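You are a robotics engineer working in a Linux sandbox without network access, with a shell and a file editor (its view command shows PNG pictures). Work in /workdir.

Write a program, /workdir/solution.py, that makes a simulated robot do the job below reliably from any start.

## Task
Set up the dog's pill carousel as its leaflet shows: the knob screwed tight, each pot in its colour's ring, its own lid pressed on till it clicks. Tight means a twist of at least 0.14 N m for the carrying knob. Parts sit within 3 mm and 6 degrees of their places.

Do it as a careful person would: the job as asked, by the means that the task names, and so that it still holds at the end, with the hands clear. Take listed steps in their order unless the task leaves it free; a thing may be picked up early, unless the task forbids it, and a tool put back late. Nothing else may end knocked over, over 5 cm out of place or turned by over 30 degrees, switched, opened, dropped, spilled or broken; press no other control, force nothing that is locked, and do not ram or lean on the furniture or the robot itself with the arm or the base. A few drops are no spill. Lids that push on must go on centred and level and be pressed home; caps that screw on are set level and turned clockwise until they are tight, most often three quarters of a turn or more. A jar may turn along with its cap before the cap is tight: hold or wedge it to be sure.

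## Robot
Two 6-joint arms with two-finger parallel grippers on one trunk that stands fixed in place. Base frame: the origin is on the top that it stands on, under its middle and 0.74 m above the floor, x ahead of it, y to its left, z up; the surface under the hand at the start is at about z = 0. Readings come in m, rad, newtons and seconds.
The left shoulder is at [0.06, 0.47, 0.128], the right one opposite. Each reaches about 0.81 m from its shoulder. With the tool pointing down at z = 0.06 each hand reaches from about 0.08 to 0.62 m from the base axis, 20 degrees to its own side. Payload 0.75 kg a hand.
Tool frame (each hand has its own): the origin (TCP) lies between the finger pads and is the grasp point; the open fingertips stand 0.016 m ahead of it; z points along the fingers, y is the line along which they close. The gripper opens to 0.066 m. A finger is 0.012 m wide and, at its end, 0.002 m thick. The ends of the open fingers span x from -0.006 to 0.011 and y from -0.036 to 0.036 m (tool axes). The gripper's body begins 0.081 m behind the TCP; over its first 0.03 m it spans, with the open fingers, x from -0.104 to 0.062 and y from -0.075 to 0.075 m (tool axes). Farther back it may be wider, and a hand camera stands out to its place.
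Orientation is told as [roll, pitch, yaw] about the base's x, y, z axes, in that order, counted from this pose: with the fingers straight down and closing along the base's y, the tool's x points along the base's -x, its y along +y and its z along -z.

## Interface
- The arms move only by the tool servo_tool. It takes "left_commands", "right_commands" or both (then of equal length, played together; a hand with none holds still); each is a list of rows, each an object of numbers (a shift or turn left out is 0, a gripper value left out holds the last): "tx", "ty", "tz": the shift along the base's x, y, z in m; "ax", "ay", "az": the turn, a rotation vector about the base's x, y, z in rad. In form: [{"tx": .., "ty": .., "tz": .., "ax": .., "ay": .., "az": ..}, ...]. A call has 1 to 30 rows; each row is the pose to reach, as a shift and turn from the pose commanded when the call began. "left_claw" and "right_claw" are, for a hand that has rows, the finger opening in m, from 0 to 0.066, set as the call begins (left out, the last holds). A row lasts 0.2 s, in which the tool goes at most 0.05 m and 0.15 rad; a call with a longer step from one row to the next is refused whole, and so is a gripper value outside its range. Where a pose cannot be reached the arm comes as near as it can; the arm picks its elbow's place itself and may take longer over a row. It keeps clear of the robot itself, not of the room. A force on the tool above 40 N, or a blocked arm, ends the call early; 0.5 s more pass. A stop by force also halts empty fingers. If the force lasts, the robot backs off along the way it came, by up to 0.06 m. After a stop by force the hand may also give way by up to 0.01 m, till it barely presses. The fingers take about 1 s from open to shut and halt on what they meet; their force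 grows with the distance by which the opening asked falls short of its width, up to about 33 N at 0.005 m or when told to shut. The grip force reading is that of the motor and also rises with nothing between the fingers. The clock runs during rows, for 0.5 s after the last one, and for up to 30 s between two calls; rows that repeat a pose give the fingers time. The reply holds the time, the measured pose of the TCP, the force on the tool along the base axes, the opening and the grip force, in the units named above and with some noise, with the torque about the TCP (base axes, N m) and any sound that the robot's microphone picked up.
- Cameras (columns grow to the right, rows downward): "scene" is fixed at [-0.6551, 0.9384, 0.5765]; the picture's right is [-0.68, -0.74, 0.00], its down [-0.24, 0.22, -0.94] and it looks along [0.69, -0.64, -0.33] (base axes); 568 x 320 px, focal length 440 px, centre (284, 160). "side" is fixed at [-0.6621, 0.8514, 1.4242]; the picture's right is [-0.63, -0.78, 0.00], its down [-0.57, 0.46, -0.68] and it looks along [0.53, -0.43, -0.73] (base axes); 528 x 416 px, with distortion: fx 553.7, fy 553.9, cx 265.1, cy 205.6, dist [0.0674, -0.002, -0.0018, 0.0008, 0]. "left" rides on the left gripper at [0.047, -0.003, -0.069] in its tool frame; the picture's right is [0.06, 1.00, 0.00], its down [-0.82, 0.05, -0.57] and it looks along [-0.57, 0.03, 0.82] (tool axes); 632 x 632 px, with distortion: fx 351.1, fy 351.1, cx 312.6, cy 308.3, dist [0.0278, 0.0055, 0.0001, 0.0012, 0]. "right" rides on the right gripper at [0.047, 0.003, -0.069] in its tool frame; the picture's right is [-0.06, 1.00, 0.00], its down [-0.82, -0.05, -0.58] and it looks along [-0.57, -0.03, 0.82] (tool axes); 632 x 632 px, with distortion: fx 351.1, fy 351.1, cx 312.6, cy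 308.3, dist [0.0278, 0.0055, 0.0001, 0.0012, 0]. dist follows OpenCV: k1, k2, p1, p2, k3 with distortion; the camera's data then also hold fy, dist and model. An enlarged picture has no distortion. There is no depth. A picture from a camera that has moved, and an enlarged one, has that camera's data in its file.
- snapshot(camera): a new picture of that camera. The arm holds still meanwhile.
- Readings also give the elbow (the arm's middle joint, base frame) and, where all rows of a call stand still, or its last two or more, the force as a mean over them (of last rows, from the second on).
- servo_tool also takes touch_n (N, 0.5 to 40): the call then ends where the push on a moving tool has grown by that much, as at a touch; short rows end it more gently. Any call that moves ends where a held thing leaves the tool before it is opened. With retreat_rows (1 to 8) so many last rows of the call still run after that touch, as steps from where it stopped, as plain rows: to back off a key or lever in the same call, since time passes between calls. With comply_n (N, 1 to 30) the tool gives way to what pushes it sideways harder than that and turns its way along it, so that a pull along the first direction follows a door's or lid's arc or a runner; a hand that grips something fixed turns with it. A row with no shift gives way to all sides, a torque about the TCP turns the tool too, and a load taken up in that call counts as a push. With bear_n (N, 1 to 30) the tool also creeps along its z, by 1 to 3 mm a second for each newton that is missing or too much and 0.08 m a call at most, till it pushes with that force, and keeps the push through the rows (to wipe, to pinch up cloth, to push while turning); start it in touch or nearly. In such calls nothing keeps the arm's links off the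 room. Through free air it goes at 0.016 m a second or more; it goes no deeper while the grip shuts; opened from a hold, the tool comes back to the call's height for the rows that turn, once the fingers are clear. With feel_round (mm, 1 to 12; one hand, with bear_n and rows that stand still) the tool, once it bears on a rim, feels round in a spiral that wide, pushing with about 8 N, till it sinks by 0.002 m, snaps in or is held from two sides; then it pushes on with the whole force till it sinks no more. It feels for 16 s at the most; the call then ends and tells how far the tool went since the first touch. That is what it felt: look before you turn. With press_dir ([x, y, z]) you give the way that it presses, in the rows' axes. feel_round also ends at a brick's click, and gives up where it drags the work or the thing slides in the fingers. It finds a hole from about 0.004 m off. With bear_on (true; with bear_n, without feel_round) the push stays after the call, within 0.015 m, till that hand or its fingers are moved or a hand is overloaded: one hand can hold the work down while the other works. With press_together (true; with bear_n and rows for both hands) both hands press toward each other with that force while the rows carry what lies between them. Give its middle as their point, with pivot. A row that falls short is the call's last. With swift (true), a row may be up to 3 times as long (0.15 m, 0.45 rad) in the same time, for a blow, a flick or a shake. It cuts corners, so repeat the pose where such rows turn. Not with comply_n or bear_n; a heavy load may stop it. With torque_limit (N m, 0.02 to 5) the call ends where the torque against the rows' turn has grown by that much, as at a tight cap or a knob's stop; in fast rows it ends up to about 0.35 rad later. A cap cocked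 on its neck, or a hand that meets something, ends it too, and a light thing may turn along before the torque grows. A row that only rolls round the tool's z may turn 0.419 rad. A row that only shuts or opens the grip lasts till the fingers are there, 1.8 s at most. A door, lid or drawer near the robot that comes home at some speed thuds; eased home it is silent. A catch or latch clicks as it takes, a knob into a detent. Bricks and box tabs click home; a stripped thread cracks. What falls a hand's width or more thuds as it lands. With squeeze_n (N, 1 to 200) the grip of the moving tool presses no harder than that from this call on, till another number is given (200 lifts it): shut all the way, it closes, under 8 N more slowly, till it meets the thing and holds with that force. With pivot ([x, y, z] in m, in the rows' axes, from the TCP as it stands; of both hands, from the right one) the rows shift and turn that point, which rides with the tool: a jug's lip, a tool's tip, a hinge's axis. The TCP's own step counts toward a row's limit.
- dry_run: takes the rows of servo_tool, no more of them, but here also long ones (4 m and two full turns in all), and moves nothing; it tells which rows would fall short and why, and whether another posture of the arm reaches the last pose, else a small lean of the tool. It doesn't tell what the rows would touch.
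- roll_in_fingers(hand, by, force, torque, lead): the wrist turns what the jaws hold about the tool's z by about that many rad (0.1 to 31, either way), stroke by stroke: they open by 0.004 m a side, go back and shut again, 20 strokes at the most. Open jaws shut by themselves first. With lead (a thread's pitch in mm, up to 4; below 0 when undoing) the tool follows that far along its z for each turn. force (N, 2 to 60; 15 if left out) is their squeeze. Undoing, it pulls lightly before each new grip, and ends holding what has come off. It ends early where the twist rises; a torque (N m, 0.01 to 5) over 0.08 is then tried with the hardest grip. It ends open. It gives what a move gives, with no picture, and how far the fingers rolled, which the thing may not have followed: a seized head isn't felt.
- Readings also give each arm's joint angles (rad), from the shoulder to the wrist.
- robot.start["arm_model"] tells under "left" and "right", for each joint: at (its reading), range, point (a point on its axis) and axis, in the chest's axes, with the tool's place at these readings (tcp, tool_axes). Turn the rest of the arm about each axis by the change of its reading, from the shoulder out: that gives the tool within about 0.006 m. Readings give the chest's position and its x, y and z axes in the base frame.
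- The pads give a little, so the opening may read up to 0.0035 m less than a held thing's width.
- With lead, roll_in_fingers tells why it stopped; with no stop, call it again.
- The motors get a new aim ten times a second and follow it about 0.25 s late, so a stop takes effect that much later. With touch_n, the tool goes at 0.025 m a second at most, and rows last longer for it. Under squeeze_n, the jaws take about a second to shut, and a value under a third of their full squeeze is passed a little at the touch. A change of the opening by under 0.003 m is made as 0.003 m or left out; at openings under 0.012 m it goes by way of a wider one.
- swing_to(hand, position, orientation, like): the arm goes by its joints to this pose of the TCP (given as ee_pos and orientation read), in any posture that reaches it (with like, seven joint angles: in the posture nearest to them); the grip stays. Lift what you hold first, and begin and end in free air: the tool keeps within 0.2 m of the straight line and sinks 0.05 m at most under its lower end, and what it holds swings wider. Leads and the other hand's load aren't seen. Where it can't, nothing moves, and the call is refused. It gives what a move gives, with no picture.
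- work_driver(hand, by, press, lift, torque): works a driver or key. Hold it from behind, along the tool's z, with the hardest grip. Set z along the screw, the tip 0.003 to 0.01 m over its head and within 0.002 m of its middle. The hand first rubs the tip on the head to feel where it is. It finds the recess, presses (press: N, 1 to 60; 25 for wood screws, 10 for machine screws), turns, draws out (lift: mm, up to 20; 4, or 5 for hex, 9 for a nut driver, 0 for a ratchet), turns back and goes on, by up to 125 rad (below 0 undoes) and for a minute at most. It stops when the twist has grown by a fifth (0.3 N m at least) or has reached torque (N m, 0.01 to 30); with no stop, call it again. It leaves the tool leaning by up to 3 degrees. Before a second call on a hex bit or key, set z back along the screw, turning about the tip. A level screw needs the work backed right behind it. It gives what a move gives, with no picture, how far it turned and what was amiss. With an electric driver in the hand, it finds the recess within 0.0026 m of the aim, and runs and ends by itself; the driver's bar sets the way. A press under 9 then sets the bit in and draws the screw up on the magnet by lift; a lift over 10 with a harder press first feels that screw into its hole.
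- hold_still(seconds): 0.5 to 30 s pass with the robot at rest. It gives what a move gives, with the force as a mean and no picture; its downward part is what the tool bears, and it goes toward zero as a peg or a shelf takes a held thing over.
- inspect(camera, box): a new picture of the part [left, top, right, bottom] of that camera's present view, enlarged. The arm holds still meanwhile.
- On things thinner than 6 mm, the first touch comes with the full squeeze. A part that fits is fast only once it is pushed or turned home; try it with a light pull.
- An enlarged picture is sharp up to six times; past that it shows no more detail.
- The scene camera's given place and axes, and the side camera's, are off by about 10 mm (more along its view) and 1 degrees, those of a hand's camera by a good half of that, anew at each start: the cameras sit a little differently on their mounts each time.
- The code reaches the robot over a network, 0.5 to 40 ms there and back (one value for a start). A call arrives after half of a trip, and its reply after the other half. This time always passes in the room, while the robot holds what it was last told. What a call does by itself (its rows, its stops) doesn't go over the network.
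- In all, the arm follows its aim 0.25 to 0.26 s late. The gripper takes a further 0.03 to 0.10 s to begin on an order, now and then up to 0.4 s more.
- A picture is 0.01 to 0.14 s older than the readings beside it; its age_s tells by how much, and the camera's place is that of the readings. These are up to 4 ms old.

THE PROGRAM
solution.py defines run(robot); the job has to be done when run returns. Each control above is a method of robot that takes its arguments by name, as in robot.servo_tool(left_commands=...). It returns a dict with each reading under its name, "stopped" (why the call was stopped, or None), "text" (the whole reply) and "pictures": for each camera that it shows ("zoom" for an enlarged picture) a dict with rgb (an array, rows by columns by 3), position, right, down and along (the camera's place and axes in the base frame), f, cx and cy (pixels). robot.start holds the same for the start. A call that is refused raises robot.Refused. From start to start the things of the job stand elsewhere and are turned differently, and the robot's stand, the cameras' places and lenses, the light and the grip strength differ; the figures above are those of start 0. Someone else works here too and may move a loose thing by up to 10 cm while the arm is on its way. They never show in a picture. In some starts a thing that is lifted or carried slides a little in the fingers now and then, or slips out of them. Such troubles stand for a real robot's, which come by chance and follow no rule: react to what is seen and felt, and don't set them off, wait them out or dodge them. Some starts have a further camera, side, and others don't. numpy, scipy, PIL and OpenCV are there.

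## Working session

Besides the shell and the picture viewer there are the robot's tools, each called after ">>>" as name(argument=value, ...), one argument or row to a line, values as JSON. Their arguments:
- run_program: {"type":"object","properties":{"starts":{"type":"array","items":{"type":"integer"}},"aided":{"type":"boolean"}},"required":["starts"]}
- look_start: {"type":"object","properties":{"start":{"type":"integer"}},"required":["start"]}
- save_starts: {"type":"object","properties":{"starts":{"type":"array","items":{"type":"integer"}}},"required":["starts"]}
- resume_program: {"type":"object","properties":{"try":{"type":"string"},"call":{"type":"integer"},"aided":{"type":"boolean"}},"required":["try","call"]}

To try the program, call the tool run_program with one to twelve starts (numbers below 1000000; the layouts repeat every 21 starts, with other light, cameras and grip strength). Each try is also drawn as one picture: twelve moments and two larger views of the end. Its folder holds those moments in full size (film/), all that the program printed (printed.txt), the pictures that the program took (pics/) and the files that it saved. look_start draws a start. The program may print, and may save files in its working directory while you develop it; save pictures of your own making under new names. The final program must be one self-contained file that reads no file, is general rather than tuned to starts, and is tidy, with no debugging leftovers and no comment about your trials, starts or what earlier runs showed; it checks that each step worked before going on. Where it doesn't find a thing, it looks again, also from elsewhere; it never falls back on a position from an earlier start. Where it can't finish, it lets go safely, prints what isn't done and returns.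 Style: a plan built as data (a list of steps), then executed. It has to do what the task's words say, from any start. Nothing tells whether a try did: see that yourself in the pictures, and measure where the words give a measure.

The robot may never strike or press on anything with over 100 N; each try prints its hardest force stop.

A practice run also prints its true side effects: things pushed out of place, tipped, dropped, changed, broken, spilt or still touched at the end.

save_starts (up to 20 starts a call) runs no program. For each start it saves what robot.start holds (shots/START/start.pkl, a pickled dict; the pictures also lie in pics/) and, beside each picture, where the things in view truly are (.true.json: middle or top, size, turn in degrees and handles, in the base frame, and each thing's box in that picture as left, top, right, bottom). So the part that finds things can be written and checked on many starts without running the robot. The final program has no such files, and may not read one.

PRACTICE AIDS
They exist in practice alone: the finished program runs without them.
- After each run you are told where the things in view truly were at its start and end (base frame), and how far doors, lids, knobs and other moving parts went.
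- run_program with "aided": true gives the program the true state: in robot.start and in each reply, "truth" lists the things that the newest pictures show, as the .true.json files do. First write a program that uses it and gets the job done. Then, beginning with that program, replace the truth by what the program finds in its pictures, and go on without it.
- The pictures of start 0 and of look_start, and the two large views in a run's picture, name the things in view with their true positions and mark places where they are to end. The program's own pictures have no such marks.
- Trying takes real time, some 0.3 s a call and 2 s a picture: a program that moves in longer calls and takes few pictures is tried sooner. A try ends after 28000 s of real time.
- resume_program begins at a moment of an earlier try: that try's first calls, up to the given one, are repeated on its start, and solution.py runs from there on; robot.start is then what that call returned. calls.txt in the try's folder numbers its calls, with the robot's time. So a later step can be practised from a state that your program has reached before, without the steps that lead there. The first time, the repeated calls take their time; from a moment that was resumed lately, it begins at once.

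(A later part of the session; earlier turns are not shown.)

```bash
cd /workdir; cat src/p4_bench.py src/p5_job.py
```

```text
# ------------------------------------------------------------------------------ the bench

LID_DEPTH = 0.009
MAP_CELL = 0.01
MAP_X, MAP_Y = np.arange(0.0, 0.9, MAP_CELL), np.arange(-0.9, 0.9, MAP_CELL)


@dataclass(eq=False)
class Part:
    kind: str
    colour: str
    pose: np.ndarray = None
    seated: bool = False
    clicked: bool = False
    lift: float = 0.0  # how far a seated part still is above its place
    last_seen: np.ndarray = None
    tried: list = field(default_factory=list)  # tool poses that have been used on it

    def __str__(self):
        return "the knob" if self.kind == "knob" else f"the {self.colour} {self.kind}"

    @property
    def seat(self):
        """Where it belongs, in the base's frame."""
        if self.kind == "knob":
            return pose(UP * BASE_TOP)
        return raised(ring_pose(self.colour), BASE_TOP + (HEIGHT["pot"] - LID_DEPTH) * (self.kind == "lid"))

    @property
    def middle(self):
        return self.pose[:3, 3] + self.pose[:3, 2] * HEIGHT[self.kind] / 2

    def lose(self):
        if self.pose is not None:
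            self.last_seen = self.middle
        self.pose, self.seated = None, False

    def solids(self, where=np.eye(4)):
        return part_solids(self.kind, self.colour, where)

    def right_way_round(self, view, where, others):
        """Whether the end that faces the camera is open or shut as it should be; None if that does not show.

        An open end is darker than its rim. So may a lid's top be in the hand's shadow, but that bears the day's name.
        """
        top = (view.pose[:3, 3] - where[:3, 3]) @ where[:3, 2] > 0
        face = where @ pose(UP * HEIGHT[self.kind] * top)
        sight = view.pose[:3, 3] - face[:3, 3]
        inside, rim = (view.brightness(face, RADIUS[self.kind] - inset, others) for inset in (0.0077, 0.0016))
        if self.kind == "knob" or min(len(inside), len(rim)) < 20 or unit(sight) @ face[:3, 2] * (2 * top - 1) < 0.3:
            return None
        bright, lid = np.percentile(rim, 75), self.kind == "lid"
        shut = np.median(inside) > 0.8 * bright or (lid and view.strokes(face) > 0.07 * bright)
        return bool(shut == (lid == top))

    def looks_right(self, view, where, others):
        """Its own colour has to prevail, and it has to be the right way round; of the knob both ends have to show."""
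        if self.kind == "knob":
            return view.shows(placed(where, np.outer([0.005, HEIGHT["knob"] - 0.005], UP))).all()
        patch = view.silhouette(self.solids(where)) > 0
        colour = max(COLOURS, key=lambda name: view.masks[name][patch].sum())
        return colour == self.colour and self.right_way_round(view, where, others)


def centred(kind, middle, axes):
    return pose(middle - axes[:, 2] * HEIGHT[kind] / 2, axes)


def lying(kind, middle, yaw):
    """The pose of a part on its side on the table, with its axis heading that way and its own x axis up."""
    droop = 0.04 if kind == "knob" else 0
    axes = about(2, yaw) @ about(1, droop) @ np.array([[0, 0, 1], [0, -1, 0], [1, 0, 0]])
    return centred(kind, middle * [1, 1, 0] + UP * (RADIUS[kind] - droop * HEIGHT[kind] / 2), axes)


def resting(kind, where):
    """The nearest pose in which a part stands or lies on the table."""
    middle = where[:3, 3] + where[:3, 2] * HEIGHT[kind] / 2
    if abs(where[2, 2]) < 0.7:
        return lying(kind, middle, heading(where[:3, 2]))
    axes = swing(where[:3, 2], UP * np.sign(where[2, 2])) @ where[:3, :3]
    return centred(kind, middle * [1, 1, 0] + UP * HEIGHT[kind] / 2, axes)


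def on_table(kind, where):
    rest = resting(kind, where)
    return abs(where[2, 3] - rest[2, 3]) < 0.006 and where[:3, 2] @ rest[:3, 2] > 0.99


def doubt_of(kind, where, spread):
    """How a loose part that is about in this pose may differ from it, along and about its own axes."""
    if not on_table(kind, where):
        return [spread, spread, spread, 25 * spread, 25 * spread, 1e-4]
    if abs(where[2, 2]) > 0.7:
        return [spread, spread, 0.0007, 0.004, 0.004, 1e-4]
    return [0.0007, spread, spread, 25 * spread, 0.004, 1e-4]


class Bench:
    """What is known about the table: the base, the parts, the robot's own fixtures and the backdrop."""

    def __init__(self, shoulders):
        self.base = None
        self.parts = {(kind, colour): Part(kind, colour) for kind in ("pot", "lid") for colour in COLOURS}
        self.parts["knob", "grey"] = Part("knob", "grey")
        self.fixtures = [Solid(pose(), [(0, 0.048), (0.05, 0.048)], None),
                         Solid(pose(rotation=about(1, -0.27)), [(0, 0.036), (0.7, 0.036)], None)]
        for shoulder in shoulders:
            foot = pose(shoulder * [1, 1, 0])
            self.fixtures += [Solid(foot, [(0, 0.105), (0.02, 0.105)], None),
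                              Solid(foot, [(0, 0.065), (0.16, 0.065)], None)]
        self.bare = np.zeros((len(MAP_Y), len(MAP_X)), np.uint8)
        self.backdrop = np.full(len(MAP_Y), 0.4)

    def move_base(self, where):
        self.base = where
        for part in self.parts.values():
            if part.seated:
                part.pose = where @ raised(part.seat, part.lift)

    def loose(self, without=()):
        parts = [part for part in self.parts.values() if part.pose is not None and not part.seated]
        return [solid for part in parts if part not in without for solid in part.solids(part.pose)]

    def carousel(self, without=()):
        """The base with all that is seated on it, in its own frame."""
        parts = [part for part in self.parts.values() if part.seated and part not in without]
        return base_solids() + [solid for part in parts for solid in part.solids(raised(part.seat, part.lift))]

    def solids(self, without=()):
        return self.loose(without) + (shifted(self.base, self.carousel(without)) if self.base is not None else [])

    def accounted_for(self, view, solids):
        """A mask of these solids of the carousel, of the robot, and of any part that has just been made out."""
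        return view.explained | view.silhouette(shifted(self.base, solids), 2) | view.silhouette(self.fixtures, 4)

    def patches(self, view, part):
        """Patches of the part's colour that may be the part; white passes for the knob's grey."""
        return view.blobs(part.colour, self.accounted_for(view, self.carousel()[0 if part.kind == "knob" else 1:]))

    def usual_poses(self, view, part):
        """Poses on the table that would explain the picture: the knob on its side, the other parts upright."""
        if part.kind == "knob":
            yield from view.search_knob(0, self.accounted_for(view, self.carousel()))
            return
        for blob in filter(view.amid_table, self.patches(view, part)):
            depth = cv2.distanceTransform(blob, cv2.DIST_L2, 5)
            for _ in range(2):
                _, radius, _, centre = cv2.minMaxLoc(depth)
                spot = view.on_plane(centre, HEIGHT[part.kind] / 2)[0]
                if 0.008 < radius * view.local(spot)[2] / view.focal[0] < 0.03:
                    yield pose(spot * [1, 1, 0])
                cv2.circle(depth, centre, round(1.5 * radius), 0, -1)

    def fallen_poses(self, view, part):
        """Poses that would explain the picture if the part has fallen: any way up, on the table or the carousel."""
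        kind, half = part.kind, HEIGHT[part.kind] / 2

        def over_base(point):
            return norm((point - self.base[:3, 3])[:2]) < BASE_RADIUS + 0.04

        for floor in (0.01, BASE_TOP, RING_TOP) if kind == "knob" else ():
            guesses = view.search_knob(floor, self.accounted_for(view, []))
            yield from (guess for guess in guesses if over_base(guess[:3, 3]))
        for blob in self.patches(view, part):
            centre = np.argwhere(blob).mean(0)[::-1]
            spot = view.on_plane(centre, half)[0]
            if not 0.015 < blob.sum() ** 0.5 * view.local(spot)[2] / view.focal[0] < 0.09:
                continue
            floors = [0, BASE_TOP, RING_TOP, BASE_TOP + HEIGHT["pot"]]
            for floor in floors if over_base(spot) else floors[:1] if view.amid_table(blob) else []:
                upright, lower = (view.on_plane(centre, floor + height)[0] for height in (half, RADIUS[kind]))
                yield from (centred(kind, upright, axes) for axes in (np.eye(3), FINGERS_DOWN))
                yield from (raised(lying(kind, lower, yaw), floor) for yaw in YAWS[::3])

    def spot(self, view, part, fallen=False):
        """The best fit of a loose part in this picture, or None; a pot and its lid compete for the same patches."""
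        rivals = [rival for rival in self.parts.values() if rival.colour == part.colour and not rival.seated]
        others = self.solids(rivals)

        def fits(rival):
            guesses = [*self.usual_poses(view, rival), *(self.fallen_poses(view, rival) if fallen else [])]
            found = [view.fit(rival.solids(), guess, doubt_of(rival.kind, guess, 0.01), 0.008, others)
                     for guess in guesses if norm(view.local(guess[:3, 3])) < 0.6]
            return [fit for fit in found
                    if fit.support > 0.5 and fit.count > 25 and rival.looks_right(view, fit.pose, others)]

        own = fits(part)
        for other in [fit for rival in rivals if own and rival is not part for fit in fits(rival)]:
            own = [fit for fit in own if fit.support > other.support or norm((fit.pose - other.pose)[:2, 3]) > 0.025]
        return max(own, key=lambda fit: fit.support, default=None)

    def map_table(self, view):
        """Note where bare table is seen. The backdrop (leaflet, wall) begins where it ends, row by row."""
        cells = np.stack(np.meshgrid(MAP_X, MAP_Y, [0.0]), -1)[:, :, 0]
        clear = cv2.morphologyEx(view.masks["table"], cv2.MORPH_OPEN, round_kernel(4))
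        self.bare |= view.sample(clear, view.pixels(cells)) & (norm(cells - view.pose[:3, 3], axis=2) < 0.7)
        self.bare |= distance_to(Solid(self.base, DISC, None), cells) < 0.02
        hidden = cv2.morphologyEx(1 - self.bare, cv2.MORPH_OPEN, round_kernel(4)) & (MAP_X > 0.4)
        self.backdrop = np.where(hidden.any(1), MAP_X[hidden.argmax(1)], MAP_X[-1])

    def clearance(self, tools, points, without=()):
        """For each tool pose, the least distance of these points of the hand from anything on the table."""
        points = placed(tools, points)
        gap = np.full(points.shape[:-1], 1.0)
        low, high = points.reshape(-1, 3).min(0) - 0.17, points.reshape(-1, 3).max(0) + 0.17
        for solid in self.solids(without) + self.fixtures:
            if (solid.pose[:2, 3] > low[:2]).all() and (solid.pose[:2, 3] < high[:2]).all():
                gap = np.minimum(gap, distance_to(solid, points))
        nearest = np.min([np.roll(self.backdrop, k) for k in range(-2, 3)], 0)
        limit = np.minimum(np.interp(points[..., 1], MAP_Y, nearest) + 0.35 * points[..., 2], max(nearest.max(), 0.6))
        return np.minimum(gap, limit - points[..., 0]).min(-1)

    def free_spots(self, part, shoulders, radius):
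        """Places near the part where that radius of table is open, well within reach from these shoulders."""
        spots = np.stack(np.meshgrid(np.arange(0.08, 0.5, 0.03), np.arange(-0.6, 0.6, 0.03), [0.0]), -1).reshape(-1, 3)
        reach = norm((spots[:, None] - shoulders)[..., :2], axis=2)
        room = self.clearance(pose(spots), np.array([UP * 0.01]), [part]) - radius
        cost = (norm(spots - part.middle, axis=1) + 10 * np.maximum(0.05 - room, 0)
                + 10 * np.maximum(np.abs(reach - 0.41) - 0.11, 0).max(1))
        cost[room < 0.012] = np.inf
        chosen = []
        while len(chosen) < 6 and np.isfinite(cost.min()):
            chosen.append(spots[cost.argmin()])
            cost[norm(spots - chosen[-1], axis=1) < 0.05] = np.inf
        return np.reshape(chosen, (-1, 3))
# ------------------------------------------------------------------------------ getting about

BASE_DOUBT = [0.02] * 3 + [0.1] * 3
DRAWN_IN = [-0.16, 1.7, 0, 1.6]
# Where a hand looks from to cover its side of the table: azimuth and radius from the shoulder, height, lean.
SWEEP = np.array([(-0.3, 0.2, 0.27, 0.3), (0.35, 0.3, 0.3, 0.1), (0.95, 0.36, 0.28, 0.1),
                  (0.8, 0.22, 0.27, 0.3), (1.5, 0.24, 0.27, 0.3), (2.1, 0.24, 0.27, 0.45)])


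class Explorer:
    """Both arms at the bench: moving clear of things, and looking for them."""

    def __init__(self, robot):
        self.arms = [Arm(robot, side) for side in ("left", "right")]
        self.bench = Bench([arm.shoulder for arm in self.arms])
        self.dice = np.random.default_rng(0)

    def other(self, arm):
        return self.arms[arm is self.arms[0]]

    def nearest_first(self, point):
        return sorted(self.arms, key=lambda arm: norm(point - arm.shoulder))

    def gap(self, arm, tools, points, part):
        """For each tool pose, how far these points of the hand stay from everything but the table and the part."""
        return np.minimum(self.bench.clearance(tools, points, [part]), arm.guard_gap(tools, points))

    def room(self, arm, tools):
        """Clearance of the hand and its load from things and from the layer over the table, at each tool pose."""
        points = [BODY_POINTS, both_fingers(arm.width)]
        if arm.load:
            points += [placed(arm.in_hand, rim_points(profile, 10)) for profile in SHAPES[arm.load.kind]]
        points = np.vstack(points)
        return np.minimum(self.gap(arm, tools, points, arm.load), lowest(tools, points) - 0.02)

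    def routes(self, arm, ends):
        """Joint paths between two tool poses: ever higher arcs, then drawn in, then by way of some third posture."""
        first, last = arm.inverse(ends)

        def tops(heights):
            return np.clip(arm.inverse(np.array(list(map(raised, ends, heights)))), JOINT_LOW, JOINT_HIGH)

        for height in (0, 0.08, 0.11, 0.14, 0.18, 0.23):
            yield np.array([first, *tops(np.maximum(height - ends[:, 2, 3], 0)), last])
        up, down = tops(np.maximum(0.15 - ends[:, 2, 3], 0))
        yield np.array([first, up, np.r_[up[0], DRAWN_IN, up[5]], np.r_[down[0], DRAWN_IN, down[5]], down, last])
        for _ in range(80):
            up, down = tops(self.dice.uniform(0, 0.1, 2))
            via = up + (down - up) * self.dice.random(6) + self.dice.normal(0, 0.15, 6)
            yield np.array([first, up, np.clip(via, JOINT_LOW, JOINT_HIGH), down, last])

    def travel(self, arm, goal):
        """Take the hand to a pose, by the first route that keeps clear of everything."""
        ends = np.array([arm.pose, goal])
        at_ends = self.room(arm, ends)
        best = (-np.inf, None)
        for route in self.routes(arm, ends):
            path = arm.spaced(route, 0.015)
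            tools = arm.forward(path)
            away = norm((tools[:, None] - ends)[..., :2, 3], axis=2)
            spare = (self.room(arm, tools) - np.minimum((at_ends - 0.002 + 0.3 * away).min(1), 0.025)).min()
            best = max(best, (spare, path), key=lambda option: option[0])
            if spare >= 0:
                break
        if best[0] < 0: log('  route', round(best[0], 4), at_ends.round(3), arm.inverse(ends).round(2).tolist())
        if best[0] < -0.012:
            raise Trouble(f"the {arm.side} arm has no clear way")
        arm.follow(best[1][1:])

    def park(self, arm):
        """Lift the hand and swing it aside, out of the other arm's way."""
        goal = pose(arm.shoulder * [1, 1, 0] + [0.25, 0, 0.24], hand_axes(0, 0))
        if arm.miss(goal) > 0.04:
            self.travel(arm, goal)

    def viewpoints(self, arm, target, distances, leans):
        """Clear tool poses within reach, from which the target shows between the fingers."""
        ray = arm.camera[:3, :3] @ unit([0, -0.3, 1])
        yaw, lean, distance = (grid.ravel() for grid in np.meshgrid(YAWS[::2], leans, distances))
        axes = hand_axes(yaw, lean)
        tools = pose(target - (axes @ (arm.camera[:3, 3] + distance[:, None] * ray)[..., None])[..., 0], axes)
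        tools = tools[arm.reaches(tools) & ((axes @ ray)[:, 2] < -0.6) & (tools[:, 2, 3] > 0.09)]
        return tools[self.room(arm, tools) > 0.025] if len(tools) else tools

    def sweep(self, arm, stray=0):
        """Pictures from high up that cover the arm's side of the table."""
        self.park(self.other(arm))
        strays = stray * self.dice.uniform(-1, 1, SWEEP.shape) * [0.3, 0.03, 0.02, 0.2]
        for azimuth, radius, height, lean in SWEEP + strays:
            axes = about(2, azimuth * arm.inward)
            self.travel(arm, pose(arm.shoulder * [1, 1, 0] + axes @ [radius, 0, height], axes @ hand_axes(0, lean)))
            yield arm.look()

    def views_of(self, point, distance, count):
        """Pictures of a place on the table from several sides, the handiest first."""
        arm = self.nearest_first(point)[0]
        self.park(self.other(arm))
        tools = self.viewpoints(arm, point * [1, 1, 0], [distance], (0.6, 0.4, 0.2, 0, -0.2))
        for _ in range(count):
            if len(tools):
                chosen = tools[norm(arm.inverse(tools) - arm.q, axis=1).argmin()]
                tools = tools[tools[:, :3, 1] @ chosen[:3, 1] < 0.3]
                self.travel(arm, chosen)
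                yield arm.look()

    def search(self, point):
        """Pictures for finding a lost thing: of the place where it was, then of the whole table."""
        if point is not None:
            yield from self.views_of(point, 0.3, 3)
        for arm in self.arms if point is None else self.nearest_first(point):
            yield from self.sweep(arm, stray=1)

    def find(self, part):
        """Look for a part; near where it was last seen, it may have fallen."""
        for view in self.search(part.last_seen):
            fit = self.bench.spot(view, part, fallen=part.last_seen is not None)
            if fit:
                part.pose = fit.pose
                log('  found', part, part.middle.round(3), part.pose[:3, 2].round(2), round(fit.support, 2))
                return
        raise Trouble(f"{part} is not to be seen")

    def spot_base(self, view):
        """Fit the base wherever it shows in the picture."""
        guess = view.search_base()
        fit = None if guess is None else view.fit(self.bench.carousel(), guess, BASE_DOUBT, 0.02, self.bench.loose())
        return fit if fit and fit.support > 0.35 and fit.count > 150 else None

    def find_base(self):
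        for view in self.search(self.bench.base[:3, 3]):
            fit = self.spot_base(view)
            if fit:
                self.bench.move_base(level(fit.pose))
                log('  found base', fit.pose[:3, 3].round(3), round(fit.support, 2))
                return
        raise Trouble("the base is not to be seen")

    def calibrate(self, arm):
        """Look at the base from many postures, and solve for the arm's errors. Returns the base's pose."""
        self.park(self.other(arm))
        sightings = []

        def note(view):
            fit = self.spot_base(view)
            if fit:
                sightings.append(sighting(view, fit))
                solution = solve_errors(arm, sightings)
                arm.errors = solution.errors
                self.bench.move_base(solution.base)
                self.bench.map_table(view)
                log('calib', arm.side, round(fit.support, 2), round(solution.misfit, 2), solution.base[:2, 3].round(4), arm.q.round(2))
            return fit

        for _ in range(16):
            if not sightings and not any(map(note, chain([arm.look()], self.sweep(arm), self.sweep(arm, stray=1)))):
                raise Trouble("the base is not to be seen")
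            tools = self.viewpoints(arm, self.bench.base[:3, 3], (0.19, 0.25, 0.33), np.arange(-0.6, 0.9, 0.2))
            joints = arm.inverse(tools) * [1, 1, 1, 1, 1, 0.4]
            used = np.array([q for q, _, _ in sightings]) * [1, 1, 1, 1, 1, 0.4]
            self.travel(arm, tools[norm(joints[:, None] - used, axis=2).min(1).argmax()])
            if not note(arm.look()):
                any(map(note, self.sweep(arm)))
            if len(sightings) >= 9:
                arm.calibrated = True
                return self.bench.base
        raise Trouble(f"the {arm.side} arm could not be calibrated")

    def agree(self, bases, tolerance):
        """No arm can tell the offset of its own waist; choose both so that they see the base at one place."""
        def turned(offsets):
            return [pose(arm.shoulder, about(2, offset)) @ pose(-arm.shoulder) @ bases[arm]
                    for arm, offset in zip(self.arms, offsets)]

        def misfit(offsets):
            left, right = turned(offsets)
            return np.r_[untwist(inv(left) @ right)[[0, 1, 5]] / [0.001, 0.001, 0.004], offsets / ERROR_DOUBT[0]]

        best = least_squares(misfit, np.zeros(2))
        log('agree', best.x, best.cost)
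        if best.cost > tolerance:
            return False
        for arm, offset in zip(self.arms, best.x):
            arm.errors[0] += offset
        self.bench.move_base(turned(best.x)[1])
        return True

    def calibrate_arms(self):
        """Calibrate each arm, and once more if they disagree, as they do when the base is moved in between."""
        left, right = self.arms
        bases = {left: self.calibrate(left)}
        for arm, tolerance in ((right, 15), (left, 40), (right, np.inf)):
            bases[arm] = self.calibrate(arm)
            if self.agree(bases, tolerance):
                return

    def survey(self):
        """Look the table over, again if any part is missing; note where it is bare and where the loose parts are."""
        self.bench.bare[:] = 0
        best = {}
        for stray in (0, 1, 1):
            for view in chain(*(self.sweep(arm, stray) for arm in self.arms[::-1])):
                self.bench.map_table(view)
                for key, part in self.bench.parts.items():
                    fit = None if part.seated else self.bench.spot(view, part)
                    if fit and fit.support * fit.count ** 0.25 > best.get(key, 0):
                        best[key], part.pose = fit.support * fit.count ** 0.25, fit.pose
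            log(self.bench.base[:3, 3].round(4), [(str(p), None if p.pose is None else p.middle.round(3).tolist()) for p in self.bench.parts.values()])
            if all(part.pose is not None for part in self.bench.parts.values()):
                return
```

```bash
cd /workdir; cat src/p6_hands.py
```

```text
# ------------------------------------------------------------------------------ handling

PAD = np.array([0.0, 0.0, 0.01])
HOVER = 0.045
# Where parts are gripped: how far up their axis, and how wide they are there.
HOLDS = {"pot": (0.022, 0.036), "lid": (0.0085, 0.0424),
         "knob": (0.067, 0.0316), "shaft": (0.036, 0.016), "foot": (0.005, 0.036)}
SPINS = pose(rotation=about(2, YAWS))
ASKEW_DOUBT = [0.006] * 3 + [0.2, 0.2, 1e-4]
HELD_DOUBT = np.array([0.0015, 0.001, 0.004, 0.01, 0.06, 1e-4])


def leans_round(best, spread, step, weight):
    """Angles between a grip and its part's axis, each with a penalty that grows from the best one on."""
    offsets = sorted(np.arange(-round(spread / step), round(spread / step) + 1) * step, key=abs)
    return [(way * (best + offset), weight * abs(offset)) for offset in offsets for way in ((-1, 1) if best else (1,))]


SEATING_LEANS = leans_round(0, 0.48, 0.08, 4)
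STANDING_LEANS = leans_round(0, 0.88, 0.08, 4)
RIGHTING_LEANS = leans_round(1.0, 0.4, 0.1, 2)
LYING_LEANS = leans_round(np.pi / 2, 0.6, 0.15, 2)
TURNING_LEANS = leans_round(0.75 * np.pi, 0.1, 0.05, 2)

Move = namedtuple("Move", "cost arm span pick put seating", defaults=(None,) * 5)
NO_MOVE = Move(np.inf)


def grip_on(hold, lean):
    """The tool's pose in a part's frame; the fingers close along the part's y axis."""
    height, pad = HOLDS[hold][0], PAD
    if hold in ("pot", "lid"):
        height, pad = height + 0.007 * abs(np.sin(lean)), PAD + [TIP[0], 0, 0]
        if abs(lean) > 0.65 * np.pi:
            height = HEIGHT[hold] - height
    return pose(UP * height, hand_axes(0, lean)) @ pose(-pad)


class Handler(Explorer):
    """Choosing grips, and picking and putting parts by eye."""

    def cost(self, arm, tools, part, span, margin):
        """How awkward each tool pose is for taking or leaving a part; infinite where it is impossible.

        The margin is the room that is wanted beside the fingers. Poses that have been tried before cost more.
        """
        cost = np.full(len(tools), np.inf)
        good = (np.abs(tools[:, 2, 1]) < 0.52) & (lowest(tools, BODY_POINTS) > 0.01)
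        good &= (lowest(tools, both_fingers(span + 0.016)) > 0) & arm.reaches(tools) & arm.reaches(raised(tools, 0.02))
        if good.any():
            tools, q = tools[good], arm.inverse(tools[good])
            body = np.minimum(self.gap(arm, tools, BODY_POINTS, part), lowest(tools, BODY_POINTS))
            fingers = self.gap(arm, tools, both_fingers(span + 0.005), part)
            cramped = np.maximum(1 - body / 0.025, 0) ** 2 + np.maximum(1 - fingers / margin, 0) ** 2
            strained = 3 * np.maximum(0.75 - q[:, 2], 0) + 2 * np.maximum(0.5 - q[:, 4], 0) + 0.02 * q[:, 5] ** 2
            repeated = sum(norm(steps(used, tools) / np.repeat([0.015, 0.3], 3), axis=1) < 1 for used in part.tried)
            cost[good] = (np.where((body > 0.002) & (fingers > 0), 0, np.inf)
                          + 3 * cramped + strained + 3 * np.abs(tools[:, 2, 1]) + repeated)
        return cost

    def put_cost(self, arm, puts, part, span, seating):
        """At a ring, the camera is best outside the base, from where it sees the other rings."""
        cost = self.cost(arm, puts, part, span, 0.008 if seating else 0.015)
        if seating and part.kind != "knob":
            cost += 0.5 - 0.5 * puts[:, :3, 0] @ self.bench.base[:3, :3] @ unit(part.seat[:3, 3] * [1, 1, 0])
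        return cost

    def opening_for(self, arm, tool, part, span):
        """The opening that leaves the fingers as far from the part as from anything else."""
        def slack(opening):
            fingers = both_fingers(opening)
            sunk = abs(tool[2, 1]) > 0.1 and lowest(tool, fingers) < 0.0005
            return min((opening - span) / 2, self.gap(arm, tool[None], fingers, part)[0], 0 if sunk else 1)

        return max(np.minimum(span + np.arange(0.006, 0.031, 0.002), OPEN), key=slack)

    def plan(self, arm, part, goals, leans, hold, seating=False):
        """The easiest way for the arm to take the part and bring it to one of these poses."""
        best, span = NO_MOVE, HOLDS[hold][1]
        for lean, penalty in leans:
            if penalty < best.cost and len(goals):
                grips = SPINS @ grip_on(hold, lean)
                picks, puts = part.pose @ grips, np.vstack([goal @ grips for goal in goals])
                taking = penalty + self.cost(arm, picks, part, span, 0.02)
                if taking.min() < best.cost:
                    leaving = self.put_cost(arm, puts, part, span, seating)
                    best = cheapest([best, Move(taking.min() + leaving.min(), arm, span, picks[taking.argmin()],
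                                                puts[leaving.argmin()], seating)])
        return best

    def best_at_seat(self, part, shut=False):
        """The arm and tool pose that work most easily on the part's seat: in a grip, or with shut fingers."""
        best, span = NO_MOVE, 0 if shut else HOLDS[part.kind][1]
        for lean, penalty in SEATING_LEANS[:1] if part.kind == "knob" else SEATING_LEANS:
            puts = self.bench.base @ raised(part.seat, 0.02 * shut) @ SPINS @ grip_on(part.kind, lean)
            for arm in self.arms if penalty < best.cost else []:
                cost = penalty + self.put_cost(arm, puts, part, span, True)
                best = cheapest([best, Move(cost.min(), arm, span, None, puts[cost.argmin()], True)])
        return best

    def stands(self, part, arms):
        """Poses in which the part can be stood on the table, within reach of these arms."""
        return pose(self.bench.free_spots(part, [arm.shoulder for arm in arms], RADIUS[part.kind]))

    def beds(self, part, arm):
        """Poses in which the part can be laid on its side, such that the arm can stand it up from there."""
        return [lying(part.kind, spot, heading(spot - arm.shoulder) + angle)
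                for spot in self.bench.free_spots(part, [arm.shoulder], 0.04) for angle in (-1.6, 1.6)]

    def choose(self, part, bother):
        """The part's next move: to its seat, or to where it is easier to take, if that is worth the bother."""
        ideal, kind = self.best_at_seat(part), part.kind
        if not ideal.arm:
            return NO_MOVE
        log('  ideal', ideal.arm.side, round(ideal.cost, 2))

        def to_stand(leans):
            return cheapest(self.plan(arm, part, self.stands(part, [arm, ideal.arm]), leans, kind) for arm in self.arms)

        def to_bed(leans, hold):
            return cheapest(self.plan(arm, part, self.beds(part, arm), leans, hold) for arm in self.arms)

        if tilt(part.pose) > 0.75 * np.pi:
            return to_bed(TURNING_LEANS, kind)
        if tilt(part.pose) > 0.25 * np.pi:
            move, extra = to_stand(RIGHTING_LEANS), 3 * bother
            other = to_bed(LYING_LEANS, "shaft" if kind == "knob" else kind) if move.cost > extra else NO_MOVE
            if kind == "knob" and min(move.cost, other.cost) > extra:
                other = cheapest([other, to_bed(LYING_LEANS, "foot"), to_bed(LYING_LEANS, "knob")])
        else:
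            leans = SEATING_LEANS[:1] if kind == "knob" else SEATING_LEANS
            move = cheapest(self.plan(arm, part, [self.bench.base @ part.seat], leans, kind, True) for arm in self.arms)
            extra = ideal.cost + bother
            other = to_stand(STANDING_LEANS) if move.cost > extra else NO_MOVE
        return other if other.cost + extra < move.cost else move

    def fetch(self, part):
        """Take a part in a grip that can seat it; it may have to be stood up or brought nearer first."""
        for bother in (0.8, 2, 4, 8, 16):
            if part.pose is None:
                self.find(part)
            if on_table(part.kind, part.pose):
                part.pose = resting(part.kind, part.pose)
            move = self.choose(part, bother)
            if not move.arm:
                break
            log(part, 'direct' if move.seating else 'relay', move.arm.side, round(move.cost, 2), 'lean', np.arccos(np.clip(-move.pick[:3, 2] @ part.pose[:3, 2], -1, 1)).round(2), 'at', part.middle.round(3), 'to', move.put[:3, 3].round(3), 'q', move.arm.inverse(np.array([move.pick, move.put])).round(2).tolist(), 't', move.arm.reply['clock'])
            self.pick(part, move)
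            if move.seating:
                return move
            self.set_down(move.arm, move.put)
        part.lose()
        raise Trouble(f"there is no good grip on {part}")

    def refit(self, view, part, search):
        """Bring a loose part's pose up to date; it has to be about where it was."""
        before, others = part.pose, self.bench.solids([part])
        fit = view.fit(part.solids(), before, doubt_of(part.kind, before, 0.005), search, others)
        log('  refit', round(fit.support, 2), fit.count, (untwist(inv(part.pose) @ fit.pose) * 1000).round(1))
        if fit.support < 0.7:
            askew = view.fit(part.solids(), before, ASKEW_DOUBT, 0.012, others)
            log('  askew?', round(askew.support, 2), (untwist(inv(part.pose) @ askew.pose) * 1000).round(1))
            fit = askew if askew.support > max(fit.support + 0.25, 0.6) else fit
        if fit.support < 0.35:
            fit = self.bench.spot(view, part, fallen=True)
        if not fit:
            part.lose()
            raise Trouble(f"{part} is not where it was")
        part.pose = pose(fit.pose[:3, 3], swing(before[:3, 2], fit.pose[:3, 2]) @ before[:3, :3])
        if norm(part.pose[:3, 3] - before[:3, 3]) > 0.02 or part.pose[:3, 2] @ before[:3, 2] < 0.95:
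            log('  now', part.middle.round(3), part.pose[:3, 2].round(2), round(fit.support, 2))
            raise Trouble(f"{part} has moved")

    def glance(self, view, known):
        """Note any other loose parts that show nearby in the picture, as they may have been moved."""
        view.explained = view.silhouette(known.solids(known.pose), 4)
        for part in self.bench.parts.values():
            fit = None if part.seated or part is known else self.bench.spot(view, part)
            if fit and fit.support > 0.65 and norm(fit.pose[:2, 3] - view.tool[:2, 3]) < 0.15:
                if part.pose is None or norm(fit.pose[:3, 3] - part.pose[:3, 3]) > 0.008: log('  glance', part, None if part.pose is None else part.pose[:3, 3].round(3), fit.pose[:3, 3].round(3), round(fit.support, 2))
                part.pose = fit.pose

    def pick(self, part, move):
        arm, relative = move.arm, inv(part.pose) @ move.pick
        part.tried += [move.pick, move.put]
        self.park(self.other(arm))
        arm.claw(self.opening_for(arm, move.pick, part, move.span))
        self.travel(arm, raised(move.pick, HOVER))
        view = arm.look()
        self.refit(view, part, 0.012)
        self.glance(view, part)
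        if part.right_way_round(view, part.pose, self.bench.solids([part])) is False:
            part.pose = part.pose @ pose(UP * HEIGHT[part.kind], FINGERS_DOWN)
            raise Trouble(f"{part} is the other way round")
        if self.bench.clearance((part.pose @ relative)[None], both_fingers(arm.opening), [part]) < -0.002:
            raise Trouble(f"something is in the way of {part}")
        arm.settle(raised(part.pose @ relative, 0.03), (arm.opening - move.span) / 7, 3)
        arm.slide(raised(part.pose @ relative, 0.005))
        self.refit(arm.look(), part, 0.004)
        arm.settle(part.pose @ relative, 0.001)
        log('  at grip', (untwist(inv(part.pose @ relative) @ arm.pose) * 1000).round(1), round(arm.opening, 3))
        if arm.miss(part.pose @ relative) > 0.004:
            raise Trouble(f"the hand does not get to {part}")
        if not arm.grip(move.span):
            raise Trouble(f"the fingers missed {part}")
        view = arm.look()
        self.refit(view, part, 0.003)
        arm.load, arm.in_hand = part, inv(view.tool) @ part.pose
        arm.slide(raised(arm.pose, 0.025))
        self.check_load(arm, arm.look())

    def check_load(self, arm, view):
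        """Measure how the part lies in the fingers."""
        part = arm.load
        guess, others = view.tool @ arm.in_hand, self.bench.solids([part])
        fit = view.fit(part.solids(), guess, [1e-4] * 3 + [1e-3] * 3, 0.0005, others)
        loose = view.fit(part.solids(), guess, HELD_DOUBT, 0.004, others)
        if max(fit.support, loose.support) < 0.35:
            loose = view.fit(part.solids(), guess, 3 * HELD_DOUBT, 0.01, others)
        log('  held', round(fit.support, 2), round(loose.support, 2), fit.count, (untwist(inv(guess) @ loose.pose) * 1000).round(1), arm.width)
        if loose.support > fit.support + 0.25:
            fit = loose
            arm.in_hand = inv(view.tool) @ fit.pose
            log('  SLID')
        part.pose = view.tool @ arm.in_hand
        if not arm.holding or (fit.support < 0.15 and fit.count > 20):
            raise Trouble(f"{part} has slipped")

    def check_base(self, view, search=0.004, without=()):
        """Bring the base's pose up to date. It may have turned a little, but has to be about where it was."""
        base, body = self.bench.base, self.bench.carousel(without)
        others = self.bench.loose() + [solid for part in without if part.seated for solid in part.solids(part.pose)]
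        fit = view.fit(body, base, [0.003, 0.003, 0.001, 0.004, 0.004, 0.02], search, others)
        log('  base', round(fit.support, 2), fit.count, (untwist(inv(base) @ fit.pose) * 1000).round(1))
        if fit.support < 0.4:
            guesses = base @ pose(rotation=about(2, np.linspace(-0.6, 0.3, 7)))
            fits = [view.fit(body, guess, [0.01, 0.01, 0.001, 0.004, 0.004, 0.1], 0.012, others) for guess in guesses]
            fit = max([fit] + fits, key=lambda option: option.support)
            log('  base again', round(fit.support, 2), fit.count, (untwist(inv(base) @ fit.pose) * 1000).round(1))
        if fit.support < 0.28:
            raise Trouble("the base is not where it was")
        self.bench.move_base(fit.pose)

    @staticmethod
    def aligned(arm, goal):
        """The tool pose, nearest to the present one, that brings the held part into the goal's place and axis."""
        now = arm.pose @ arm.in_hand
        return pose(goal[:3, 3], swing(now[:3, 2], goal[:3, 2]) @ now[:3, :3]) @ inv(arm.in_hand)

    def let_go(self, arm):
        """Open the fingers as far as there is room, and lift them straight off the part."""
        part, arm.load = arm.load, None
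        log('  before', (arm.pose[:3, 3] * 1000).round(1))
        arm.relax()
        held = arm.pose
        part.pose = held @ arm.in_hand
        arm.claw(self.opening_for(arm, held, part, arm.span))
        log('  let go', (held[:3, 3] * 1000).round(1), (untwist(inv(held) @ arm.pose) * 1000).round(1), round(arm.opening, 3))
        arm.follow(arm.inverse(np.array([raised(held, height) for height in (0.002, 0.015, 0.03, HOVER)])), 0.007)
        log('  lifted', (untwist(inv(raised(held, HOVER)) @ arm.pose) * 1000).round(1))

    def set_down(self, arm, put):
        """Put the held part on the table."""
        part = arm.load
        spot = resting(part.kind, put @ arm.in_hand)
        self.travel(arm, raised(put, 0.03))
        view = arm.look()
        self.check_load(arm, view)
        self.glance(view, part)
        if self.bench.clearance(spot[None], np.vstack([rim_points(p, 12) for p in SHAPES[part.kind]]), [part]) < 0.002:
            raise Trouble(f"the place meant for {part} is taken")
        goal = self.aligned(arm, spot)
        arm.settle(raised(goal, 0.006), 0.002)
        arm.slide(raised(goal, -0.002), free=False)
        log('  down', (untwist(inv(goal) @ arm.pose) * 1000).round(1), arm.reply[arm.side + '_contact_force'])
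        self.let_go(arm)
        part.pose = resting(part.kind, part.pose)
```

```bash
cd /workdir; cat src/p7_steps.py
```

```text
# ------------------------------------------------------------------------------ the job

# How far above its place a part first meets its seat, and where it comes to rest before it is pressed or screwed.
ENTRY = {"pot": RING_TOP - BASE_TOP, "lid": LID_DEPTH, "knob": STUD_TOP - BASE_TOP}
REST = {"pot": 0.0, "lid": 0.002, "knob": 0.0073}
EASY_REACH = 0.555
PITCH = 0.00125
ROLL_LIMIT = 2.7
TIGHT = 0.14
WRIST_FRICTION = 0.08
ATTEMPTS = 9


def is_home(offset):
    return norm(offset[:2]) < 0.0022 and offset[2] < 0.0024 and norm(offset[3:5]) < 0.07


class Job(Handler):
    """The steps of the plan. Each checks its own result, raises Trouble if that is not right, and can be repeated."""

    def __init__(self, robot):
        super().__init__(robot)
        self.shaken, self.undone = True, []

    def hover_over(self, part):
        """Bring the handiest hand over a part's seat. Returns its arm."""
        move = self.best_at_seat(part, shut=True)
        if not move.arm:
            raise Trouble(f"no hand gets to the place of {part}")
        self.park(self.other(move.arm))
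        self.travel(move.arm, raised(move.put, 0.035))
        return move.arm

    def draw_base_near(self):
        """If the base stands too far off, hook the shut fingers into its nearest ring and draw it in."""
        bench = self.bench
        for _ in range(3):
            shoulder = self.nearest_first(bench.base[:3, 3])[0].shoulder
            way = (shoulder - bench.base[:3, 3]) * [1, 1, 0]
            if norm(way) < EASY_REACH:
                return
            pulls = about(2, np.array([0, -0.25, 0.25, -0.5, 0.5])) @ unit(way) * (norm(way) - EASY_REACH + 0.02)
            room = [min(distance_to(solid, bench.base[:3, 3] + pull) for solid in bench.loose()) for pull in pulls]
            pull = pulls[np.minimum(room, BASE_RADIUS + 0.02).argmax()]
            pot = min((bench.parts["pot", colour] for colour in COLOURS),
                      key=lambda part: -(bench.base @ part.seat)[:3, 3] @ pull)
            arm = self.hover_over(pot)
            self.check_base(arm.look(), 0.012)
            hook, slack = arm.tips_at((bench.base @ pot.seat)[:3, 3] + UP * 0.005), 0.012 * unit(pull)
            arm.claw(0)
            arm.settle(raised(hook, 0.015), 0.002)
            arm.slide(hook)
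            arm.slide(pose(pull + slack) @ hook, free=False)
            arm.slide(pose(pull) @ hook, free=False)
            arm.slide(raised(pose(pull) @ hook, HOVER))
            arm.claw(OPEN)
            self.find_base()
        raise Trouble("the base does not come nearer")

    def insert(self, part):
        """Fetch a part and lower it into its seat. Returns the arm, which still holds it."""
        move = self.fetch(part)
        arm, entry, rest = move.arm, ENTRY[part.kind], REST[part.kind]
        self.travel(arm, raised(move.put, entry + 0.035))
        self.line_up(arm, entry + 0.012, 0.003, search=0.012)
        arm.heard = ""
        for attempt in range(4):
            goal = self.line_up(arm, entry + 0.003, 0.0008)
            arm.slide(raised(goal, max(entry - 0.006, rest - 0.001)), 0.004, free=False)
            log('  enter', ((arm.pose - goal)[:3, 3] * 1000).round(1), arm.reply[arm.side + '_contact_force'])
            arm.sink(7)
            aside, above = norm((arm.pose - goal)[:2, 3]), (arm.pose - goal)[2, 3]
            log('  rest', ((arm.pose - goal)[:3, 3] * 1000).round(1), arm.reply[arm.side + '_contact_force'])
            if above > rest + 0.0015 and "snap" not in arm.heard and aside < 0.0015 * (1 + attempt):
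                arm.feel_in()
                log('  felt', ((arm.pose - goal)[:3, 3] * 1000).round(1), arm.reply[arm.side + '_contact_force'])
                arm.sink(7)
                aside, above = norm((arm.pose - goal)[:2, 3]), (arm.pose - goal)[2, 3]
                log('  rest', ((arm.pose - goal)[:3, 3] * 1000).round(1), arm.reply[arm.side + '_contact_force'])
            if (above < rest + 0.002 and aside < 0.005) or "snap" in arm.heard:
                return arm
            arm.slide(raised(arm.pose, entry + 0.01 - above))
        raise Trouble(f"{part} does not go in")

    def line_up(self, arm, height, within, search=0.004):
        """Bring the held part that high over its seat, by eye. Returns the tool pose that seats it."""
        view = arm.look()
        self.check_load(arm, view)
        self.check_base(view, search)
        goal = self.aligned(arm, self.bench.base @ arm.load.seat)
        arm.settle(raised(goal, height), within, 5)
        log('  over', ((arm.pose - goal)[:3, 3] * 1000).round(1))
        if arm.miss(raised(goal, height)) > within + 0.004:
            raise Trouble(f"{arm.load} does not get over its place")
        return goal

    def release(self, arm):
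        arm.load.seated = True
        self.let_go(arm)
        self.bench.move_base(self.bench.base)

    def offset(self, view, part):
        """How a seated pot or lid lies against its place, along and about its axes; None if that does not show."""
        self.check_base(view, 0.008, [part])
        seat, others = self.bench.base @ part.seat, self.bench.solids([part])
        fit = view.fit(part.solids(), part.pose, [0.001, 0.001, 0.002, 0.03, 0.03, 1e-4], 0.003, others)
        if fit.support < 0.6:
            doubt = [0.004] * 3 + [0.15, 0.15, 1e-4]
            askew = max((view.fit(part.solids(), raised(part.pose, lift), doubt, 0.008, others)
                         for lift in (0, 0.005, 0.011)), key=lambda option: option.support)
            log('  askew?', round(fit.support, 2), round(askew.support, 2), (untwist(inv(seat) @ askew.pose) * 1000).round(1))
            fit = askew if askew.support > max(fit.support + 0.25, 0.5) else fit
        log('  seat', part, round(fit.support, 2), fit.count, (untwist(inv(seat) @ fit.pose) * 1000).round(1), part.looks_right(view, fit.pose, others))
        if fit.support > 0.25 and (part.kind == "pot" or part.clicked or part.looks_right(view, fit.pose, others)):
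            return untwist(inv(seat) @ fit.pose)
        return None

    def examine(self, arm, part):
        """A seated part's offset, as seen from where the hand is, or else from other sides."""
        for view in chain([arm.look()], self.views_of(part.middle, 0.2, 3)):
            offset = self.offset(view, part)
            if offset is not None:
                return offset
        part.lose()
        raise Trouble(f"{part} is not in its place")

    def unseat(self, part, offset):
        """Note that a part has to be taken up again from where it has stuck."""
        part.seated, part.pose = False, self.bench.base @ part.seat @ twist(offset)
        raise Trouble(f"{part} sits askew")

    # ---- the knob

    def fit_knob(self, knob):
        if not knob.seated:
            arm = self.insert(knob)
            knob.lift = REST["knob"]
            self.stroke(arm, knob, WRIST_FRICTION)
            self.release(arm)
        self.tighten(knob)

    @staticmethod
    def screw(arm, knob, pace, count, **options):
        """Roll the wrist clockwise in so many rows, following the thread down. Tells whether it was stopped."""
        before = arm.command[5]
        rolls = np.unique(np.minimum(before + pace * np.arange(1, count + 1), ROLL_LIMIT))
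        rows = np.tile(arm.command, (len(rolls), 1))
        rows[:, 5] = rolls
        sinking = pose(np.outer(before - rolls, UP * PITCH / (2 * np.pi)))
        stopped = arm.servo(arm.inverse(sinking @ arm.forward(rows)), **options)
        knob.lift -= (arm.command[5] - before) * PITCH / (2 * np.pi)
        log('  turn', arm.q[5].round(2), arm.reply[arm.side + '_contact_force'], arm.reply[arm.side + '_moment'], 'lift', round(knob.lift * 1000, 1))
        if stopped and "torque" not in stopped:
            raise Trouble(f"the {arm.side} arm was stopped: {stopped}")
        return bool(stopped)

    def stroke(self, arm, knob, friction):
        """Turn the held knob to the end of the wrist's range; tells whether it got tight before that.

        Where the twist rises, it goes on in small steps. The knob is tight when the twist is well above
        what is asked, or stays above that for so long that the base must be turning along.
        """
        while arm.command[5] < ROLL_LIMIT - 0.01:
            if self.screw(arm, knob, 0.14 if knob.lift > 0.002 else 0.06, MOST_ROWS, torque_limit=0.2):
                twists = []
                while arm.command[5] < ROLL_LIMIT - 0.01 and (len(twists) < 6 or np.median(twists[-5:]) > TIGHT):
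                    self.screw(arm, knob, 0.008, 2)
                    twists.append(arm.torque - friction)
                    if twists[-1] > 2.5 * TIGHT or len(twists) > 45:
                        return True
        return False

    def tighten(self, knob):
        """Turn the knob down its thread, stroke by stroke."""
        arm, frictions = self.nearest_first(knob.middle)[0], [WRIST_FRICTION]

        def grip():
            q = arm.inverse(knob.pose @ grip_on("knob", 0))
            return arm.forward(np.r_[q[:5], -ROLL_LIMIT])

        def measure():
            view = arm.look()
            self.check_base(view, 0.008, [knob])
            fit = view.fit(knob.solids(), knob.pose, [0.0003, 0.0003, 0.002, 0.003, 0.003, 1e-4], 0.003)
            log('  knob', round(fit.support, 2), fit.count, 'lift', round(knob.lift * 1000, 1), (untwist(inv(self.bench.base @ knob.seat) @ fit.pose) * 1000).round(1))
            if fit.support > 0.25:
                knob.lift = max((inv(self.bench.base @ knob.seat) @ fit.pose)[2, 3], 0)
            self.bench.move_base(self.bench.base)

        self.park(self.other(arm))
        arm.claw(0.05)
        self.travel(arm, raised(grip(), 0.03))
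        measure()
        for _ in range(14):
            arm.follow(arm.inverse(grip()), 0.045)
            frictions.append(abs(arm.torque))
            measure()
            arm.settle(grip(), 0.001, 3)
            if not arm.grip(HOLDS["knob"][1]):
                knob.lose()
                raise Trouble("the knob is not on its stud")
            tight = self.stroke(arm, knob, max(np.median(frictions), WRIST_FRICTION))
            arm.relax()
            arm.claw(0.05)
            self.bench.move_base(self.bench.base)
            if tight:
                arm.slide(raised(arm.pose, 0.03))
                measure()
                if knob.lift > 0.0025:
                    raise Trouble("the knob jams above its seat")
                knob.lift = 0.0
                return
        raise Trouble("the knob does not get tight")

    # ---- pots and lids

    def seat_pot(self, pot):
        if pot.seated:
            arm = self.hover_over(pot)
        else:
            arm = self.insert(pot)
            self.release(arm)
        offset = self.examine(arm, pot)
        if not is_home(offset):
            self.unseat(pot, offset)

    def close_lid(self, lid):
        if lid.seated:
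            arm = self.hover_over(lid)
        else:
            arm = self.insert(lid)
            self.release(arm)
            lid.clicked = "snap" in arm.heard
        offset = self.examine(arm, lid)
        if not (lid.clicked and is_home(offset)) and (lid.clicked or offset[2] < 0.006):
            offset = self.examine(self.push_on(lid, offset), lid)
        if not lid.clicked and offset[2] > 0.004:
            self.unseat(lid, offset)
        if not (lid.clicked and is_home(offset)):
            raise Trouble(f"{lid} is not home")

    def push_on(self, lid, offset):
        """Press a lid with the shut fingertips, at its high side if it is tilted, till it clicks. Returns the arm."""
        arm = self.hover_over(lid)
        self.check_base(arm.look(), 0.008, [lid])
        side = np.clip(0.12 * np.array([-offset[4], offset[3]]), -0.01, 0.01)
        goal = arm.tips_at(placed(self.bench.base @ lid.seat @ twist(offset), np.array([[*side, HEIGHT["lid"]]]))[0])
        arm.claw(0)
        arm.settle(raised(goal, 0.008), 0.0015, 3)
        arm.heard = ""
        arm.slide(raised(goal, -0.001), 0.004, free=False)
        with suppress(Trouble):
            for force in (6, 10, 14) if lid.clicked else (8, 14, 20, 25, 29, 33, 36):
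                arm.press(force)
                log('  press', force, ((arm.pose - goal)[:3, 3] * 1000).round(1), arm.reply[arm.side + '_contact_force'], arm.reply[arm.side + '_moment'])
                if "snap" in arm.heard or (goal - arm.pose)[2, 3] > 0.008 + max(offset[2], 0):
                    break
        arm.relax()
        lid.clicked |= "snap" in arm.heard
        arm.slide(raised(arm.pose, HOVER))
        arm.claw(OPEN)
        return arm

    # ---- running the plan

    @staticmethod
    def back_off(arm):
        """Take an arm in hand and lift it clear. It keeps what it carries, and lets go of anything else."""
        arm.adrift = True
        arm.anchor()
        if arm.load and not arm.holding:
            arm.load.pose = arm.pose @ arm.in_hand
            arm.load.lose()
            arm.load = None
        if not arm.load and arm.opening < arm.width - 0.008:
            arm.claw(min(arm.width + 0.008, OPEN))
        if arm.pose[2, 3] < 0.12:
            arm.slide(raised(arm.pose, 0.04))
        if not arm.load:
            arm.claw(OPEN)

    def put_aside(self, arm):
        """Put what the hand holds on open table, by touch."""
        part = arm.load
        goals = [*self.stands(part, [arm]), *(self.beds(part, arm) if part.kind == "knob" else [])]
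        puts = np.vstack([goal @ SPINS for goal in goals]) @ inv(arm.in_hand)
        costs = self.put_cost(arm, puts, part, arm.span, False)
        self.travel(arm, raised(puts[np.lexsort((puts[:, 2, 2], costs))[0]], 0.02))
        arm.lower_to_touch()
        self.let_go(arm)
        part.pose = resting(part.kind, part.pose)

    def recover(self):
        """Lift the hands clear, make sure of the base, and put down what is still held."""
        for arm in self.arms:
            self.back_off(arm)
        if all(arm.calibrated for arm in self.arms):
            with suppress(Trouble):
                self.find_base()
        for arm in self.arms:
            if arm.load:
                self.put_aside(arm)

    def stand_back(self):
        for arm in self.arms:
            self.park(arm)

    def round_order(self):
        """The colours in turn round the base, ending at the handiest ring, since the last one has the least room."""
        if "survey the table" in self.undone:
            return COLOURS
        finished = copy(self)
        finished.bench = deepcopy(self.bench)
        for part in finished.bench.parts.values():
            part.seated = True
        first = 1 + np.argmin([finished.best_at_seat(finished.bench.parts["lid", colour]).cost for colour in COLOURS])
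        return COLOURS[first:] + COLOURS[:first]

    def perform(self, step):
        """Do a step, recovering and trying again after whatever goes wrong; tells whether it got done."""
        for _ in range(ATTEMPTS):
            try:
                log('STEP', step.name, _dump(self, step.name))
                if self.shaken:
                    self.recover()
                self.shaken = True
                step.action(self, *(self.bench.parts[key] for key in step.parts))
                self.shaken = False
                return True
            except Exception as trouble:
                print(f"{step.name}: {trouble}")
                log('TROUBLE', step.name, str(trouble)[:150], max(arm.reply['clock'] for arm in self.arms), '' if isinstance(trouble, Trouble) else __import__('traceback').format_exc())
        return False

    def execute(self, plan):
        for step in plan:
            if step.needs in self.undone or not self.perform(step):
                self.undone.append(step.name)


Step = namedtuple("Step", "name action parts needs", defaults=((), None))
OPENING_STEPS = [
    Step("calibrate the arms", Job.calibrate_arms),
    Step("survey the table", Job.survey, (), "calibrate the arms"),
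    Step("have the base within reach", Job.draw_base_near, (), "survey the table"),
    Step("screw the knob tight", Job.fit_knob, [("knob", "grey")], "survey the table"),
]


def closing_steps(colours):
    return [
        *(Step(f"seat the {c} pot", Job.seat_pot, [("pot", c)], "survey the table") for c in colours),
        *(Step(f"press the {c} lid on", Job.close_lid, [("lid", c)], f"seat the {c} pot") for c in colours),
        *(Step(f"check the {c} pot and lid", Job.close_lid, [("lid", c)], f"press the {c} lid on") for c in colours),
        Step("take the hands clear", Job.stand_back),
    ]


def run(robot):
    job = Job(robot)
    job.execute(OPENING_STEPS)
    job.execute(closing_steps(job.round_order()))
    print("Not done: " + "; ".join(job.undone) if job.undone else "The pill carousel is set up.")
    log('END', job.undone)
```

```bash
cd /workdir/dev; sleep 200; cat mo/summary1.txt
```

```text
== 2
>>> drop the knob side [ 0.348 -0.47   0.133]
TROUBLE screw the knob tight the knob has slipped 215.7 
>>> drop the purple pot up [0.174 0.04  0.166]
TROUBLE seat the purple pot the purple pot has slipped 513.4 
>>> drop the red pot side [ 0.222 -0.036  0.098]
TROUBLE seat the red pot the red pot has slipped 611.7 
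RESULT ['2', '0.1', '1'] [] 1157 69
== 10
>>> drop the purple pot over [ 0.138 -0.172  0.083]
TROUBLE seat the purple pot the purple pot has slipped 443.3 
>>> drop the yellow lid up [ 0.187 -0.189  0.092]
TROUBLE press the yellow lid on the yellow lid has slipped 1014.3 
>>> moved the blue lid [-0.055 -0.014  0.   ]
TROUBLE press the blue lid on the blue lid has moved 1097.2 
>>> base moved [0.061 0.043 0.   ]
TROUBLE check the red pot and lid the base is not where it was 1165.6 
RESULT ['10', '0.1', '1'] [] 1191 71
== 12
>>> drop the blue pot over [0.177 0.035 0.127]
TROUBLE seat the blue pot the blue pot has slipped 442.1 
RESULT ['12', '0.1', '1'] [] 1182 66
== 14
>>> drop the orange pot up [-0.063  0.23   0.205]
TROUBLE seat the orange pot the orange pot has slipped 566.7 
TROUBLE seat the orange pot the right arm has no clear way 610.4 
TROUBLE seat the orange pot the orange pot is not where it was 632.6 
>>> drop the orange pot side [ 0.057 -0.034  0.179]
TROUBLE seat the orange pot the orange pot has slipped 698.6 
TROUBLE seat the orange pot the orange pot is not where it was 723.8 
>>> slide the yellow pot
>>> slide the blue pot
>>> base moved [ 0.075 -0.021  0.   ]
TROUBLE press the blue lid on the base is not where it was 1270.4 
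>>> base moved [-0.004  0.047  0.   ]
TROUBLE press the blue lid on the base is not where it was 1286.7 
RESULT ['14', '0.1', '1'] [] 1348 86
```

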